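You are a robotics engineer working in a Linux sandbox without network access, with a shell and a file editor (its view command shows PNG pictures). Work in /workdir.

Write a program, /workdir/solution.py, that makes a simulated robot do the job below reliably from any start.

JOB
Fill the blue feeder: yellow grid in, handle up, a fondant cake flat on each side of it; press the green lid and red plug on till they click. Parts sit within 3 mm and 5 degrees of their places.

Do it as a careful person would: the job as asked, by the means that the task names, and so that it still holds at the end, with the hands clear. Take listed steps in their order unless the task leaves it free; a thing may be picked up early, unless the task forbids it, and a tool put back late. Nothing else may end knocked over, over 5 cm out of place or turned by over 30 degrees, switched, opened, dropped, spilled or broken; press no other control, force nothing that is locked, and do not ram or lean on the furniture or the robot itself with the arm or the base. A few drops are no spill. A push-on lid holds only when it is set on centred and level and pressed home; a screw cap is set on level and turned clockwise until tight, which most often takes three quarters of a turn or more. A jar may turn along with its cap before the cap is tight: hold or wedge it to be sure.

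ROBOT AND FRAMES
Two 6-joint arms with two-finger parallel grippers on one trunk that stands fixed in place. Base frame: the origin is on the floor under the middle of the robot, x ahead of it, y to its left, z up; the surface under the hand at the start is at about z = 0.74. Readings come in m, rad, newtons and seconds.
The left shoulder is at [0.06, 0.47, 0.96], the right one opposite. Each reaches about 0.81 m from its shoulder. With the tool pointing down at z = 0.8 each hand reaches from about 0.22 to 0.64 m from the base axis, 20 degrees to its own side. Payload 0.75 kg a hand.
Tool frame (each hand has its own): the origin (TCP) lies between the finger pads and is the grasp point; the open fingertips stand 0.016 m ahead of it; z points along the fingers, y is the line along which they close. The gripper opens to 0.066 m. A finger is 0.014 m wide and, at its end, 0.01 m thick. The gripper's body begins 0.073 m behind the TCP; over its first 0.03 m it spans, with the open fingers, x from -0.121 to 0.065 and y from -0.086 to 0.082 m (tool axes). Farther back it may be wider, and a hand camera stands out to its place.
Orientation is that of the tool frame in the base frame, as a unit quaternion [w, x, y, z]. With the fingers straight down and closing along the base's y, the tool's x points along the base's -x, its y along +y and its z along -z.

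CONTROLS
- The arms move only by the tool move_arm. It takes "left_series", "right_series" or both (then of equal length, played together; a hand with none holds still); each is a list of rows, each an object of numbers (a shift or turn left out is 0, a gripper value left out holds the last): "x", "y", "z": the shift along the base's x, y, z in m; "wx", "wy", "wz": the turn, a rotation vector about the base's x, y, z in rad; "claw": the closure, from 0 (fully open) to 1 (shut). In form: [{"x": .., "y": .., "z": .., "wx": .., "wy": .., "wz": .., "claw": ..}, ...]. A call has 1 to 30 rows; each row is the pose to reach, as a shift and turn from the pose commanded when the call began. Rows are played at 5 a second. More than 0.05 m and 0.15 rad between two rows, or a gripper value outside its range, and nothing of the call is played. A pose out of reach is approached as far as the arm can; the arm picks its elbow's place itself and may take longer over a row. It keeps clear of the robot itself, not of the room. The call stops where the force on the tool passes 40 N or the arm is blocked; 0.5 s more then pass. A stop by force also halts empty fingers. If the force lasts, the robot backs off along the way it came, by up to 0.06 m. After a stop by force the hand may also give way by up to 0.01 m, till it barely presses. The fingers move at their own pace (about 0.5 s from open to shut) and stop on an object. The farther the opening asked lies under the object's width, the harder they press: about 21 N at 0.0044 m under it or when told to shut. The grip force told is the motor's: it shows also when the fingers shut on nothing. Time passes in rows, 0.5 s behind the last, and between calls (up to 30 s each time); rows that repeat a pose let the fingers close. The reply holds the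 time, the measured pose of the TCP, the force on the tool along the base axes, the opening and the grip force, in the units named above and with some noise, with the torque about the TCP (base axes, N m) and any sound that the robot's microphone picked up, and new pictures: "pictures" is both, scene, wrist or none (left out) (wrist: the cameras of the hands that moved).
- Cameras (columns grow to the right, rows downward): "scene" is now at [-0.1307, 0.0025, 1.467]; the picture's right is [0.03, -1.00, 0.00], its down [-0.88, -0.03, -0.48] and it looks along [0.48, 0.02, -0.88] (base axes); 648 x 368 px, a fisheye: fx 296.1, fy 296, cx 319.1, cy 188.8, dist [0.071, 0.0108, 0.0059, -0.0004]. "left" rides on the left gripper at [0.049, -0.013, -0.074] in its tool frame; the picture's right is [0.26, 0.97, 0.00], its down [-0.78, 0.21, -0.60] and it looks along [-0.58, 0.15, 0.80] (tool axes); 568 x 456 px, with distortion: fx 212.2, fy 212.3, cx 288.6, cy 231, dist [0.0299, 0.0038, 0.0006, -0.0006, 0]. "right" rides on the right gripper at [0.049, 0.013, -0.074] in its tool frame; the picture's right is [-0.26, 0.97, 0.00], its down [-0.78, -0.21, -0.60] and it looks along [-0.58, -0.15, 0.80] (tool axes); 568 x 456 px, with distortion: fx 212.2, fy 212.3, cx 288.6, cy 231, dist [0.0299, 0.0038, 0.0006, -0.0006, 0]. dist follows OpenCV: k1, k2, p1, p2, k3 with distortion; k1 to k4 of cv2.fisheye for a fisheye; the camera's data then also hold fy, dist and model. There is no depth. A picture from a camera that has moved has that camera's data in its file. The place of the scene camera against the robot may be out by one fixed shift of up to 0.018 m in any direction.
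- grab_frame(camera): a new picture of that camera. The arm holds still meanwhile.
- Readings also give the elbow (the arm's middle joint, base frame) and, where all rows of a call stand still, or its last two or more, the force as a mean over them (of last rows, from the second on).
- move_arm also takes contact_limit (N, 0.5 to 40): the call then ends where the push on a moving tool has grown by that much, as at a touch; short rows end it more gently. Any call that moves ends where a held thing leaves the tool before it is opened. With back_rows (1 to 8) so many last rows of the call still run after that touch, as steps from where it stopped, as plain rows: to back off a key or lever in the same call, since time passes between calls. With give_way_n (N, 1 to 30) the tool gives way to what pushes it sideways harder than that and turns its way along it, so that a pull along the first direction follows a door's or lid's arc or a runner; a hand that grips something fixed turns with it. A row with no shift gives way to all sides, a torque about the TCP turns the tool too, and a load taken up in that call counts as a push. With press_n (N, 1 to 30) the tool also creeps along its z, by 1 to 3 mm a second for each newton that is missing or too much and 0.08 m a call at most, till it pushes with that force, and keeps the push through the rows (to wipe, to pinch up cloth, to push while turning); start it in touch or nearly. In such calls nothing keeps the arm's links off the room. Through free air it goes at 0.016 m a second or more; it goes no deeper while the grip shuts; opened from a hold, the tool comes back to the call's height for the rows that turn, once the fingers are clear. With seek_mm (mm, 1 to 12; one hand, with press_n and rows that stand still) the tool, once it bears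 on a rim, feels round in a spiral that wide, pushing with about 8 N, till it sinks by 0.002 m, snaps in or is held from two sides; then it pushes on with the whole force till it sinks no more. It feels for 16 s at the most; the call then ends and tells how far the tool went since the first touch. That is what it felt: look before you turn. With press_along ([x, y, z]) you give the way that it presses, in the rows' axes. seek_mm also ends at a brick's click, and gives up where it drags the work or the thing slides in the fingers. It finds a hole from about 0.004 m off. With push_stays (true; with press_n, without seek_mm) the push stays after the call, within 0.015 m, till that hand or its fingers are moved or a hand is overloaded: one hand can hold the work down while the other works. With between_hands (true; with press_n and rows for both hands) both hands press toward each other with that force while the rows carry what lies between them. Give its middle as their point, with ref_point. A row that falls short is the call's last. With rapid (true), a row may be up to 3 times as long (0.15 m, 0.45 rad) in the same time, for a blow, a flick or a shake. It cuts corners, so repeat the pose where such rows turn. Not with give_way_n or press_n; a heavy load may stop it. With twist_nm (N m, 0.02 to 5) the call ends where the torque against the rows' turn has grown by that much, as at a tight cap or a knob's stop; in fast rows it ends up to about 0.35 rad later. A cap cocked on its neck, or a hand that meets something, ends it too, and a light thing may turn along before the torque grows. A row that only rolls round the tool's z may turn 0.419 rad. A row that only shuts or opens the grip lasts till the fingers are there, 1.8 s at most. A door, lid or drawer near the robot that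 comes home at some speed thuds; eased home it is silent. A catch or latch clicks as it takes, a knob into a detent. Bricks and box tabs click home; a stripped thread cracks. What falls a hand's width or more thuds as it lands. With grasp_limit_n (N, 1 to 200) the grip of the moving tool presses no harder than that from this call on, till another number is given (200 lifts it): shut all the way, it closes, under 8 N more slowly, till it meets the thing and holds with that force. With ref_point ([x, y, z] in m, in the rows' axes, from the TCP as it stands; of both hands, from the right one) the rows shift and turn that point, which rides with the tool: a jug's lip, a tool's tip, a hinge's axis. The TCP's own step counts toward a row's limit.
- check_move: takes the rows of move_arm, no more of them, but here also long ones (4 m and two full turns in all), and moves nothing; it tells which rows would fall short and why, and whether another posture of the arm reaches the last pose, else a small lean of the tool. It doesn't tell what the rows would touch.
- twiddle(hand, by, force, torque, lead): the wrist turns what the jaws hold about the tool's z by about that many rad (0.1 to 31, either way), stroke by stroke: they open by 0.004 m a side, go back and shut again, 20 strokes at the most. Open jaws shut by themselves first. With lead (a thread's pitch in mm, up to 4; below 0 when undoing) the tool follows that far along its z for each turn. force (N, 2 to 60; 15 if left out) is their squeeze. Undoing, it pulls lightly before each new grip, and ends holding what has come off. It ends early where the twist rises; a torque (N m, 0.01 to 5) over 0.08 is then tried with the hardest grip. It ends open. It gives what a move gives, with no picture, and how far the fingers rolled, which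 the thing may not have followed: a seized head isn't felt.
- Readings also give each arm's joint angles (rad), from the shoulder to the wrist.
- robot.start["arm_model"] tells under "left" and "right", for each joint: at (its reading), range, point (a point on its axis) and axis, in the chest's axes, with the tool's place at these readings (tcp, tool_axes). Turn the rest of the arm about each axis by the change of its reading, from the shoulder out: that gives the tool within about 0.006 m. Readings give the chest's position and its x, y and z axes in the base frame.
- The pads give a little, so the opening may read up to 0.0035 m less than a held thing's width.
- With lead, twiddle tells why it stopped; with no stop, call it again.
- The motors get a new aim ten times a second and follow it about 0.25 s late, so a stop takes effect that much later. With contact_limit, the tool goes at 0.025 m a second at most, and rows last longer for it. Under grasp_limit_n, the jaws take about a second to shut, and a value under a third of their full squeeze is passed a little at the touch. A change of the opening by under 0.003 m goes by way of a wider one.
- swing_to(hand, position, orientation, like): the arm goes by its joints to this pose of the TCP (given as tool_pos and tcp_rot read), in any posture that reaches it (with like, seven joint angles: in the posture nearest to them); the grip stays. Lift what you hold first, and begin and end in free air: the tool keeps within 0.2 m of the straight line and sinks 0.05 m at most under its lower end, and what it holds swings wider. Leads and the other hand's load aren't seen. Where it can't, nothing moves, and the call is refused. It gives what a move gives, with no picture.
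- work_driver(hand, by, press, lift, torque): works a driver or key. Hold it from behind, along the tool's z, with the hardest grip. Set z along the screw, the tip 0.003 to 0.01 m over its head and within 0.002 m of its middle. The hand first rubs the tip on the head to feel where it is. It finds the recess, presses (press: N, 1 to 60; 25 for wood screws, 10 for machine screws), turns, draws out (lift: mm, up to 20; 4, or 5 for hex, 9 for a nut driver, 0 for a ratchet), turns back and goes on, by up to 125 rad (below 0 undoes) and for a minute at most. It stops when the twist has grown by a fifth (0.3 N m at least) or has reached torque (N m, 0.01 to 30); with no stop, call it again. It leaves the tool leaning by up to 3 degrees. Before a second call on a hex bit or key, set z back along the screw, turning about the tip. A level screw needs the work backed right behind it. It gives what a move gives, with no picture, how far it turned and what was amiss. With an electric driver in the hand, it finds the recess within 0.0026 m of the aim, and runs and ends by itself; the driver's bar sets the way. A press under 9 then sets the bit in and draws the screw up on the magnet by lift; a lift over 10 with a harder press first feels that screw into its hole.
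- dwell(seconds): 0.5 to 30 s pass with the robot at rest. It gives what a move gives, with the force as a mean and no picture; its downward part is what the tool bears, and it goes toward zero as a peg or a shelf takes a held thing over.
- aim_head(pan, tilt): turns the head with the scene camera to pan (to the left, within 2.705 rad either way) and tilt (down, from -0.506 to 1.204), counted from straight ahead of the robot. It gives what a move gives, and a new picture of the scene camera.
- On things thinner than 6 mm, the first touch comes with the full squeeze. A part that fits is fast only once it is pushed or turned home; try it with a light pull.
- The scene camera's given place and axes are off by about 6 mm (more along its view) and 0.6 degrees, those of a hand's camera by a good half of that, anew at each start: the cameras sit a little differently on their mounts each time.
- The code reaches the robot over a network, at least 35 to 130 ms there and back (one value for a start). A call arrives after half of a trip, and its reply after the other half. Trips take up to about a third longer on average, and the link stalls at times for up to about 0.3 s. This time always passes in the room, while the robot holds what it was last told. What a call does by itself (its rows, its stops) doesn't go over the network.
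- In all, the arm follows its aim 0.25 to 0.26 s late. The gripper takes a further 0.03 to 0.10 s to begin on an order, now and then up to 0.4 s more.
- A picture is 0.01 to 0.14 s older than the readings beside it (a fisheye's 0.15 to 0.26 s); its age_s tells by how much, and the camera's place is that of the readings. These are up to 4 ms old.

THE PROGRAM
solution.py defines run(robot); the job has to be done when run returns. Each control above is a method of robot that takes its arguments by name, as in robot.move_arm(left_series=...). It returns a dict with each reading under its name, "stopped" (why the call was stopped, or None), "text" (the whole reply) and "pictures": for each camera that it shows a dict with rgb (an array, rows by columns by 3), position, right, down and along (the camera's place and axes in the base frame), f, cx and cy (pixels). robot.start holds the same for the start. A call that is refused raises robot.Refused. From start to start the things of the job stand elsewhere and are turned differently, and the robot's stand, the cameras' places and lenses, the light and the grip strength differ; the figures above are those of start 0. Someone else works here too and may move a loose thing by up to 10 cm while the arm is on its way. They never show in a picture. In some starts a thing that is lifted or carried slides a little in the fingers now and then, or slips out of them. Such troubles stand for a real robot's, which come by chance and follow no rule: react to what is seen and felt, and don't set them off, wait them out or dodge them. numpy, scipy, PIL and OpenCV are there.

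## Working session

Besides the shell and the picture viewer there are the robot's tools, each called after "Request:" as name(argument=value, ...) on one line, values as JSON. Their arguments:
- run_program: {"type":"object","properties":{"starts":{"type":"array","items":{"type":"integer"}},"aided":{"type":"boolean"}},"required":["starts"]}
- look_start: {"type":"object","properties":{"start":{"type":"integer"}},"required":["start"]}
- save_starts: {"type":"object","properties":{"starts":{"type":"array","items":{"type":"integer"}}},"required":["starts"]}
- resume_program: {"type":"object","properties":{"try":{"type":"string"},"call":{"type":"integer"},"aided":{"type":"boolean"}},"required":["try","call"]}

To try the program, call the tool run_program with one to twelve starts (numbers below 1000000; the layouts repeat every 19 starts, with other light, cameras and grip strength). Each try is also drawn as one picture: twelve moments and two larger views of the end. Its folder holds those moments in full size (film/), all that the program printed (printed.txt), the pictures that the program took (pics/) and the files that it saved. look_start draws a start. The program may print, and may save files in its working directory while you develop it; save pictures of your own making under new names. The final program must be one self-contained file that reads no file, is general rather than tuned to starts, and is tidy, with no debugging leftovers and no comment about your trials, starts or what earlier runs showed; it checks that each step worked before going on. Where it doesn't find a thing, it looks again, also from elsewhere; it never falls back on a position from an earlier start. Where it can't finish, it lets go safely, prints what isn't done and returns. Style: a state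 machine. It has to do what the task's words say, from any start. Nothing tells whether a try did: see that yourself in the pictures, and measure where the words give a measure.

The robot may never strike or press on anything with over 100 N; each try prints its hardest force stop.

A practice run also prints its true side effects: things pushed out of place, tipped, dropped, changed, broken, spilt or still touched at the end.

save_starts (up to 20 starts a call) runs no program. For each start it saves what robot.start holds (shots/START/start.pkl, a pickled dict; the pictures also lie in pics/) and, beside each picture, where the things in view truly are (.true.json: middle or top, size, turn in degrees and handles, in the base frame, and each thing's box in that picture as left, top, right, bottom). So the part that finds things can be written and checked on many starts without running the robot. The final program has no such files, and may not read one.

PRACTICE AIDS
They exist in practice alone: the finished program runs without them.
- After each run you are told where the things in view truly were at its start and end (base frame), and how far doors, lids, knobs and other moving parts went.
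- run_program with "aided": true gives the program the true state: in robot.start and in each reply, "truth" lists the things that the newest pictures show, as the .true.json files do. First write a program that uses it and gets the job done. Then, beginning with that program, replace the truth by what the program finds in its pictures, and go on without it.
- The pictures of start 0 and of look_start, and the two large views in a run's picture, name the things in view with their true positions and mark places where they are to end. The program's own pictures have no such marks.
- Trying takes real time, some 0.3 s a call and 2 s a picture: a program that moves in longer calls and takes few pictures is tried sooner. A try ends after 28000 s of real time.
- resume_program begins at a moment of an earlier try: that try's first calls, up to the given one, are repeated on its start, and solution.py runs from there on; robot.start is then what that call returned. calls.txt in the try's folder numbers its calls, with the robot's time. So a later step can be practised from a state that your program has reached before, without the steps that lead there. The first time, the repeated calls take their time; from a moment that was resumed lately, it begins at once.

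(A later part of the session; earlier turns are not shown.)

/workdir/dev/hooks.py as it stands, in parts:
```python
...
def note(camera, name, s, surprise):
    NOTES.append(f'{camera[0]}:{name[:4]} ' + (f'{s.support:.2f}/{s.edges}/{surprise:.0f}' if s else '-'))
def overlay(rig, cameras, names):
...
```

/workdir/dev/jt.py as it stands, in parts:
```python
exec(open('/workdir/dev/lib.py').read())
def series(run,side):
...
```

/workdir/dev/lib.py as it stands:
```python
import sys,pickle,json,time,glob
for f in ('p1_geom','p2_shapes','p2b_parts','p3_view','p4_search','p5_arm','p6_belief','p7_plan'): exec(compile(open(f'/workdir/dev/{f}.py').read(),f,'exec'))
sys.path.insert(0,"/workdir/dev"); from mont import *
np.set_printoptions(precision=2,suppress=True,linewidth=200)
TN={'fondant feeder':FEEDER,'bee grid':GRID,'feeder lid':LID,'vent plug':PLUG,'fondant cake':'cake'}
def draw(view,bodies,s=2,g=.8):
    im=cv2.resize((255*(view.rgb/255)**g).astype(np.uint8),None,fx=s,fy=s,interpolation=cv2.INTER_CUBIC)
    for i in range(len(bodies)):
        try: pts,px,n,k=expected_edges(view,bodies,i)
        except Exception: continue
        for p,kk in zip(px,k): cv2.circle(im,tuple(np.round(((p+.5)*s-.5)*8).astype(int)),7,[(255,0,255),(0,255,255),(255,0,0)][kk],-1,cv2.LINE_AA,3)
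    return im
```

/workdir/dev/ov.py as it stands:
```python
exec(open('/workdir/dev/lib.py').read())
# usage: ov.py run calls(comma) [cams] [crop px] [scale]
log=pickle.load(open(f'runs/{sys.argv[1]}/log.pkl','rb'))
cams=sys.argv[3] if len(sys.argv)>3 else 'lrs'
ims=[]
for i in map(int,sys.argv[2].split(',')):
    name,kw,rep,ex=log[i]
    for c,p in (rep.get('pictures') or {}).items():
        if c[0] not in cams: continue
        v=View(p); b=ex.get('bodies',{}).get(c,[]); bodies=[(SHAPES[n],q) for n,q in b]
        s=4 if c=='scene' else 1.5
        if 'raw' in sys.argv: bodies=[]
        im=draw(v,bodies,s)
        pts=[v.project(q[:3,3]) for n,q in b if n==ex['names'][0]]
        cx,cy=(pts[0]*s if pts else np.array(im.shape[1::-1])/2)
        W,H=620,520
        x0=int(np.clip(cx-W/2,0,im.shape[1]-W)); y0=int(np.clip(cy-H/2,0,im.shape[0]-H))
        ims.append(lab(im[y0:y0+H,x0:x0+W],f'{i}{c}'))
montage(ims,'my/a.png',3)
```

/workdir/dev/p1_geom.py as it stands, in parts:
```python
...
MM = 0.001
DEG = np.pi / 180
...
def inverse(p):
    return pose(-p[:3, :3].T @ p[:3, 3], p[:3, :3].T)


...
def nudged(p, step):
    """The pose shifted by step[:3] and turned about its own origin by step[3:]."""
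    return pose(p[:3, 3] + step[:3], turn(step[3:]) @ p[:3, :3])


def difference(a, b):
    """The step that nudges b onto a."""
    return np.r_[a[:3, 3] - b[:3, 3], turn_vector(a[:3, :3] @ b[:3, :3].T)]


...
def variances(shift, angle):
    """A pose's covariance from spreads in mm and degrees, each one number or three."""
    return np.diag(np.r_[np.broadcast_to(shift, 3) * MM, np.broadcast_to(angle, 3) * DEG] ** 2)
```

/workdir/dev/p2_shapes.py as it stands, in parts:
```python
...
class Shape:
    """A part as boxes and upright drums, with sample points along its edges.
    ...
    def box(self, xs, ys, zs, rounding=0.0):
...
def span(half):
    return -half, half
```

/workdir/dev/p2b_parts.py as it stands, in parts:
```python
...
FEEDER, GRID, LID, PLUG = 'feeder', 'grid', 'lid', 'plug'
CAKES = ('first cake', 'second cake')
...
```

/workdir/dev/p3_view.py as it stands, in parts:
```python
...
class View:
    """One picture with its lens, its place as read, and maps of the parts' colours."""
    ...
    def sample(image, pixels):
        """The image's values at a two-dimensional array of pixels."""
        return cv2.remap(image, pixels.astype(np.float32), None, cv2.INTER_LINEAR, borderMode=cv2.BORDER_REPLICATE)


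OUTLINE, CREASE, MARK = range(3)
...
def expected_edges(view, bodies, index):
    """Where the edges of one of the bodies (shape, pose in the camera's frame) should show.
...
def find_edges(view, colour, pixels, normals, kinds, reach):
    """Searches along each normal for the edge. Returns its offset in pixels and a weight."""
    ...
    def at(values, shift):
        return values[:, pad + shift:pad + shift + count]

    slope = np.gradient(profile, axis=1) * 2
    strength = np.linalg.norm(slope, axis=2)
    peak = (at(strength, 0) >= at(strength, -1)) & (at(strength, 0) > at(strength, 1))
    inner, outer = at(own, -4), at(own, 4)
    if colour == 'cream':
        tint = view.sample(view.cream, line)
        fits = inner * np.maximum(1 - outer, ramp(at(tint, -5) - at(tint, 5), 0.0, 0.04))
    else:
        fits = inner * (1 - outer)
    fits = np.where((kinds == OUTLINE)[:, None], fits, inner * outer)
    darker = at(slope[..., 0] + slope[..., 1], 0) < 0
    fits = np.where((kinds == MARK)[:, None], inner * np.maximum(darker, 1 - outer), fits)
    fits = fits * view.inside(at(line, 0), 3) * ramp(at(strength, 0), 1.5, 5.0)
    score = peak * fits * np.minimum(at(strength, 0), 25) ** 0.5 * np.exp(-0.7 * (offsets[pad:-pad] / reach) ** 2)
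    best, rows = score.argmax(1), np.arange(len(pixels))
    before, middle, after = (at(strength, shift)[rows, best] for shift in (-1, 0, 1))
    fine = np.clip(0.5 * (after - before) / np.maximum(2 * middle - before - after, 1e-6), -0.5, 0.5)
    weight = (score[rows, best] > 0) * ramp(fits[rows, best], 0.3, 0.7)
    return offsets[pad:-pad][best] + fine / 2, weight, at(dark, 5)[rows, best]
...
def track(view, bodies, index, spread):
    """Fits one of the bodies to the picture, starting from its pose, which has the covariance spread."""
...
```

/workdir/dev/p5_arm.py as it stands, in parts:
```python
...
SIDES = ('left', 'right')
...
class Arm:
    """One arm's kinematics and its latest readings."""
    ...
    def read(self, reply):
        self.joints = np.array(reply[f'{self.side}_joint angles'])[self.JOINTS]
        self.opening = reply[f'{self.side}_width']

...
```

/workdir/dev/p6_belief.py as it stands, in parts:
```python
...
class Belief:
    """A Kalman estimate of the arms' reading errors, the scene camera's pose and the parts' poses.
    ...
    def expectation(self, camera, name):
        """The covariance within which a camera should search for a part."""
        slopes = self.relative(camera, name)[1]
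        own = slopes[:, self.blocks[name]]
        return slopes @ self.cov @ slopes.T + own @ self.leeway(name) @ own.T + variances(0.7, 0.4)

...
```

```bash
cd /workdir && python3 dev/ov.py 005_start0 9,66,78 lr
```

```text
(no output)
```

View /workdir/my/a.png

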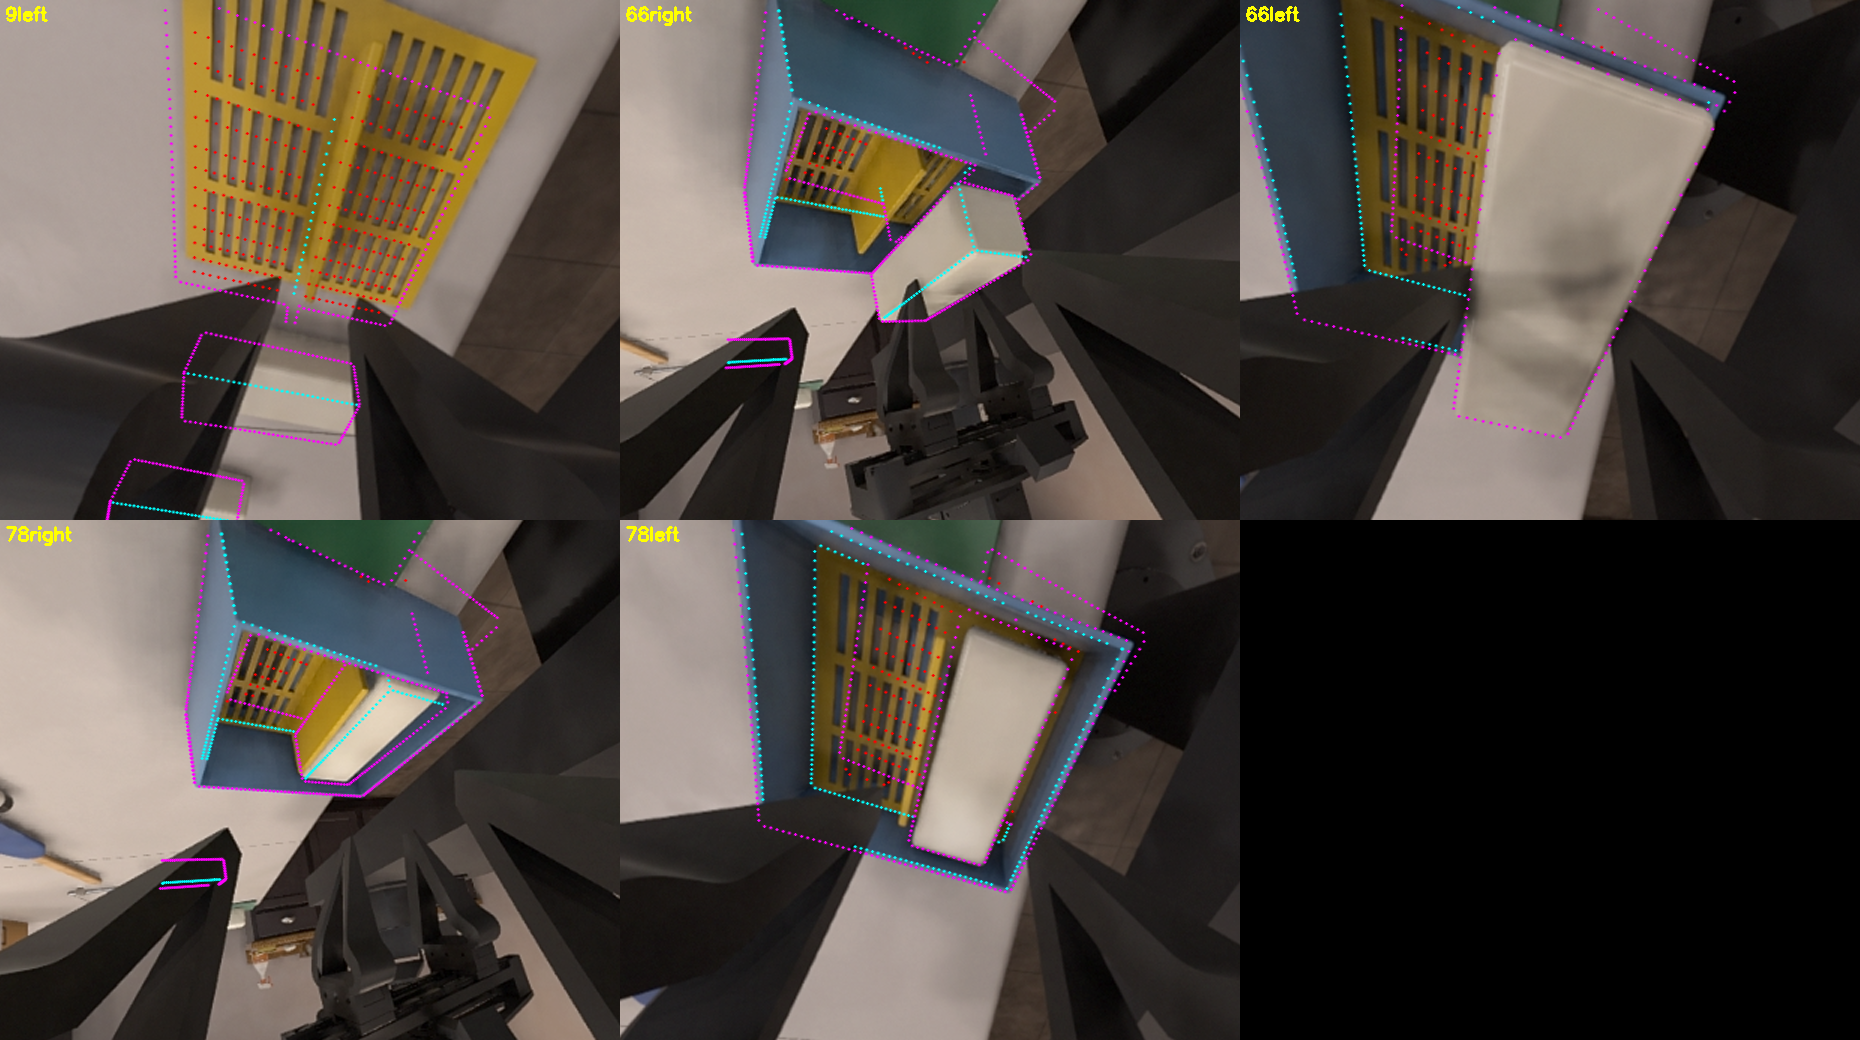

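```bash
cd /workdir && cat >> dev/lib.py <<'EOF'
def restore(log,i,j=None):
    """belief as after look i (arms read from call j)"""
    arms={h:Arm(h,log[0][2]) for h in SIDES}; B=Belief(arms)
    for a in arms.values(): a.read(log[i if j is None else j][2])
    B.values,B.parents,B.mounts,B.cov=pickle.loads(log[i][3]['belief'])
    return B
def show(d): return '[' + ' '.join('%.1f' % v for v in np.r_[d[:3] / MM, d[3:] / DEG]) + ']'
EOF
cat > dev/t8.py <<'EOF'
exec(open('/workdir/dev/lib.py').read())
log=pickle.load(open('runs/005_start0/log.pkl','rb'))
B=restore(log,9); v=View(log[9][2]['pictures']['left'])
names,bodies=B.bodies('left'); i=names.index(GRID); sp=B.expectation('left',GRID)
print(np.sqrt(np.diag(sp))*1e3)
t=time.time(); s=track(v,bodies,i,sp); print(s.support,s.edges,show(difference(s.place,bodies[i][1])),time.time()-t)
s2=track(v,bodies[:i]+[(bodies[i][0],s.place)]+bodies[i+1:],i,sp); print('again',s2.support,s2.edges,show(difference(s2.place,bodies[i][1])))
sc=np.r_[1,1,1,.05,.05,.05]
w,V=np.linalg.eigh(sp*np.outer(sc,sc))
for k in (5,4,3):
  for sg in (-1.5,1.5):
    b=list(bodies); b[i]=(b[i][0],nudged(b[i][1],V[:,k]/sc*np.sqrt(w[k])*sg))
    s=track(v,b,i,sp); print(k,sg,s and (round(s.support,2),s.edges,show(difference(s.place,bodies[i][1]))))
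# cake dims from the observer
for call in (60,66,70,104):
  B=restore(log,call); v=View(log[call][2]['pictures']['right']); n=CAKES[call>90]
  for cam in ('right','left'):
    v=View(log[call][2]['pictures'][cam]); names,bodies=B.bodies(cam); i=names.index(n); out=''
    for dims in ((50,21,38,2.5),(50,21,38,4),(50,21,38,1),(50,21,36,2.5),(50,21,40,2.5),(50,20.5,38,2.5),(49,21,38,2.5)):
        a,b_,h,r=dims; sh=Shape('cream',(a,b_,h)).box(span(a),span(b_),(38-h,38),r)
        bb=list(bodies); bb[i]=(sh,bodies[i][1]); s=track(v,bb,i,variances(1,1.5))
        d=difference(inverse(bodies[i][1])@s.place,np.eye(4))
        out+=f' {s.support:.2f}/{s.edges}'+(show(d) if dims==(50,21,38,2.5) else '')
    print(call,cam,out)
EOF
python3 dev/t8.py
```

```text
[17.91 13.23 15.92 46.08 81.75 82.8 ]
0.2576530612244898 110 [1.0 -15.5 10.7 -0.6 0.5 0.4] 0.29448771476745605
again 0.1702127659574468 87 [4.0 -17.1 -0.3 1.1 1.7 -4.6]
5 -1.5 (np.float64(0.32), 147, '[20.6 -14.5 29.4 -0.7 0.7 0.5]')
5 1.5 (np.float64(0.22), 80, '[-12.8 -12.6 -14.8 2.7 1.1 0.8]')
4 -1.5 (np.float64(0.17), 68, '[-5.5 4.0 25.6 -1.4 0.7 0.4]')
4 1.5 (np.float64(0.32), 147, '[18.5 -23.6 5.8 -1.1 3.1 2.6]')
3 -1.5 (np.float64(0.98), 414, '[9.6 -9.7 -10.0 -0.5 0.6 0.5]')
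3 1.5 (np.float64(0.26), 112, '[1.0 -15.5 10.7 -0.6 0.5 0.4]')
60 right  0.88/62[-0.6 -0.1 0.3 -0.4 -0.0 -0.2] 0.87/81 0.73/64 0.90/85 0.70/71 0.83/69 0.90/65
60 left  0.80/58[0.0 0.6 0.1 1.0 -0.1 0.2] 0.69/59 0.79/58 0.80/58 0.80/58 0.69/59 0.72/55
66 right  0.81/75[-0.5 0.1 0.1 -0.3 -0.1 0.3] 0.78/76 0.75/51 0.86/77 0.60/54 0.73/76 0.75/73
66 left  0.77/58[0.1 0.4 0.1 0.7 -0.3 0.1] 0.81/60 0.73/55 0.77/58 0.77/58 0.78/56 0.66/48
70 right  0.82/74[-0.6 -0.0 0.2 -0.6 0.0 -0.0] 0.78/76 0.76/60 0.84/86 0.73/62 0.74/76 0.76/70
70 left  0.77/59[0.1 0.4 0.1 0.7 -0.3 0.2] 0.81/62 0.77/59 0.77/59 0.77/59 0.78/58 0.68/51
104 right  0.71/101[-0.5 -0.5 0.1 -1.0 0.5 -1.2] 0.73/103 0.65/68 0.82/99 0.69/86 0.68/95 0.72/99
104 left  0.75/65[0.2 0.5 -0.1 0.9 -0.3 0.2] 0.77/67 0.74/64 0.75/65 0.75/65 0.74/63 0.64/53
```

```bash
cd /workdir && python3 - <<'EOF'
import re
s=open('dev/p3_view.py').read()
s=s.replace("""    else:
        fits = inner * (1 - outer)
""","""    else:
        beyond = [view.sample(view.maps[colour], at(line, 0) + normals[:, None] * reach * part)
                  for part in ((0.2, 0.35, 0.5) if reach > 6 else ())]
        fits = inner * (1 - np.max([outer, *beyond], axis=0))
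""")
open('dev/p3_view.py','w').write(s)
EOF
cat > dev/t8.py <<'EOF'
exec(open('/workdir/dev/lib.py').read())
log=pickle.load(open('runs/005_start0/log.pkl','rb'))
B=restore(log,9); v=View(log[9][2]['pictures']['left'])
names,bodies=B.bodies('left'); i=names.index(GRID); sp=B.expectation('left',GRID)
s=track(v,bodies,i,sp); print(s.support,s.edges,show(difference(s.place,bodies[i][1])))
cases=[]
for call,cams in ((47,'l'),(49,'l'),(60,'lr'),(66,'r'),(70,'lr'),(83,'l'),(85,'l'),(100,'r'),(104,'lr'),(108,'r')):
  B=restore(log,call); n=CAKES[call>80]
  for cam in ('right','left'):
    if cam[0] in cams:
      names,bodies=B.bodies(cam); cases.append((View(log[call][2]['pictures'][cam]),bodies,names.index(n)))
def score(a,b_,h,r):
    sh=Shape('cream',(a,b_,h)).box(span(a),span(b_),(38-h,38),r); out=[]
    for v,bodies,i in cases:
        bb=list(bodies); bb[i]=(sh,bodies[i][1]); s=track(v,bb,i,variances(1,1.5))
        bb[i]=(sh,s.place); p,px,nn,k=expected_edges(v,bb,i); o,w,hid=find_edges(v,'cream',px,nn,k,2)
        m=(w>.5)&(hid<.5)&(k==OUTLINE); out.append(np.mean(np.minimum(o[m]**2,1)))
    return np.sqrt(np.mean(out))
base=[50,21,38,2.5]
for it in range(2):
  for j,vals in ((3,(2,2.5,3,3.5,4,5)),(2,(35,36,37,38,39)),(0,(49,49.5,50,50.5,51))):
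    sc=[score(*(base[:j]+[x]+base[j+1:])) for x in vals]; base[j]=vals[int(np.argmin(sc))]; print(j,vals,np.round(sc,3))
EOF
python3 dev/t8.py
```

```text
0.9766081871345029 414 [9.6 -9.7 -10.0 -0.5 0.6 0.5]
3 (2, 2.5, 3, 3.5, 4, 5) [0.45 0.44 0.45 0.46 0.47 0.48]
2 (35, 36, 37, 38, 39) [0.46 0.43 0.43 0.44 0.49]
0 (49, 49.5, 50, 50.5, 51) [0.51 0.46 0.43 0.44 0.44]
3 (2, 2.5, 3, 3.5, 4, 5) [0.43 0.43 0.43 0.44 0.46 0.48]
2 (35, 36, 37, 38, 39) [0.46 0.43 0.43 0.44 0.49]
0 (49, 49.5, 50, 50.5, 51) [0.51 0.46 0.43 0.44 0.44]
```

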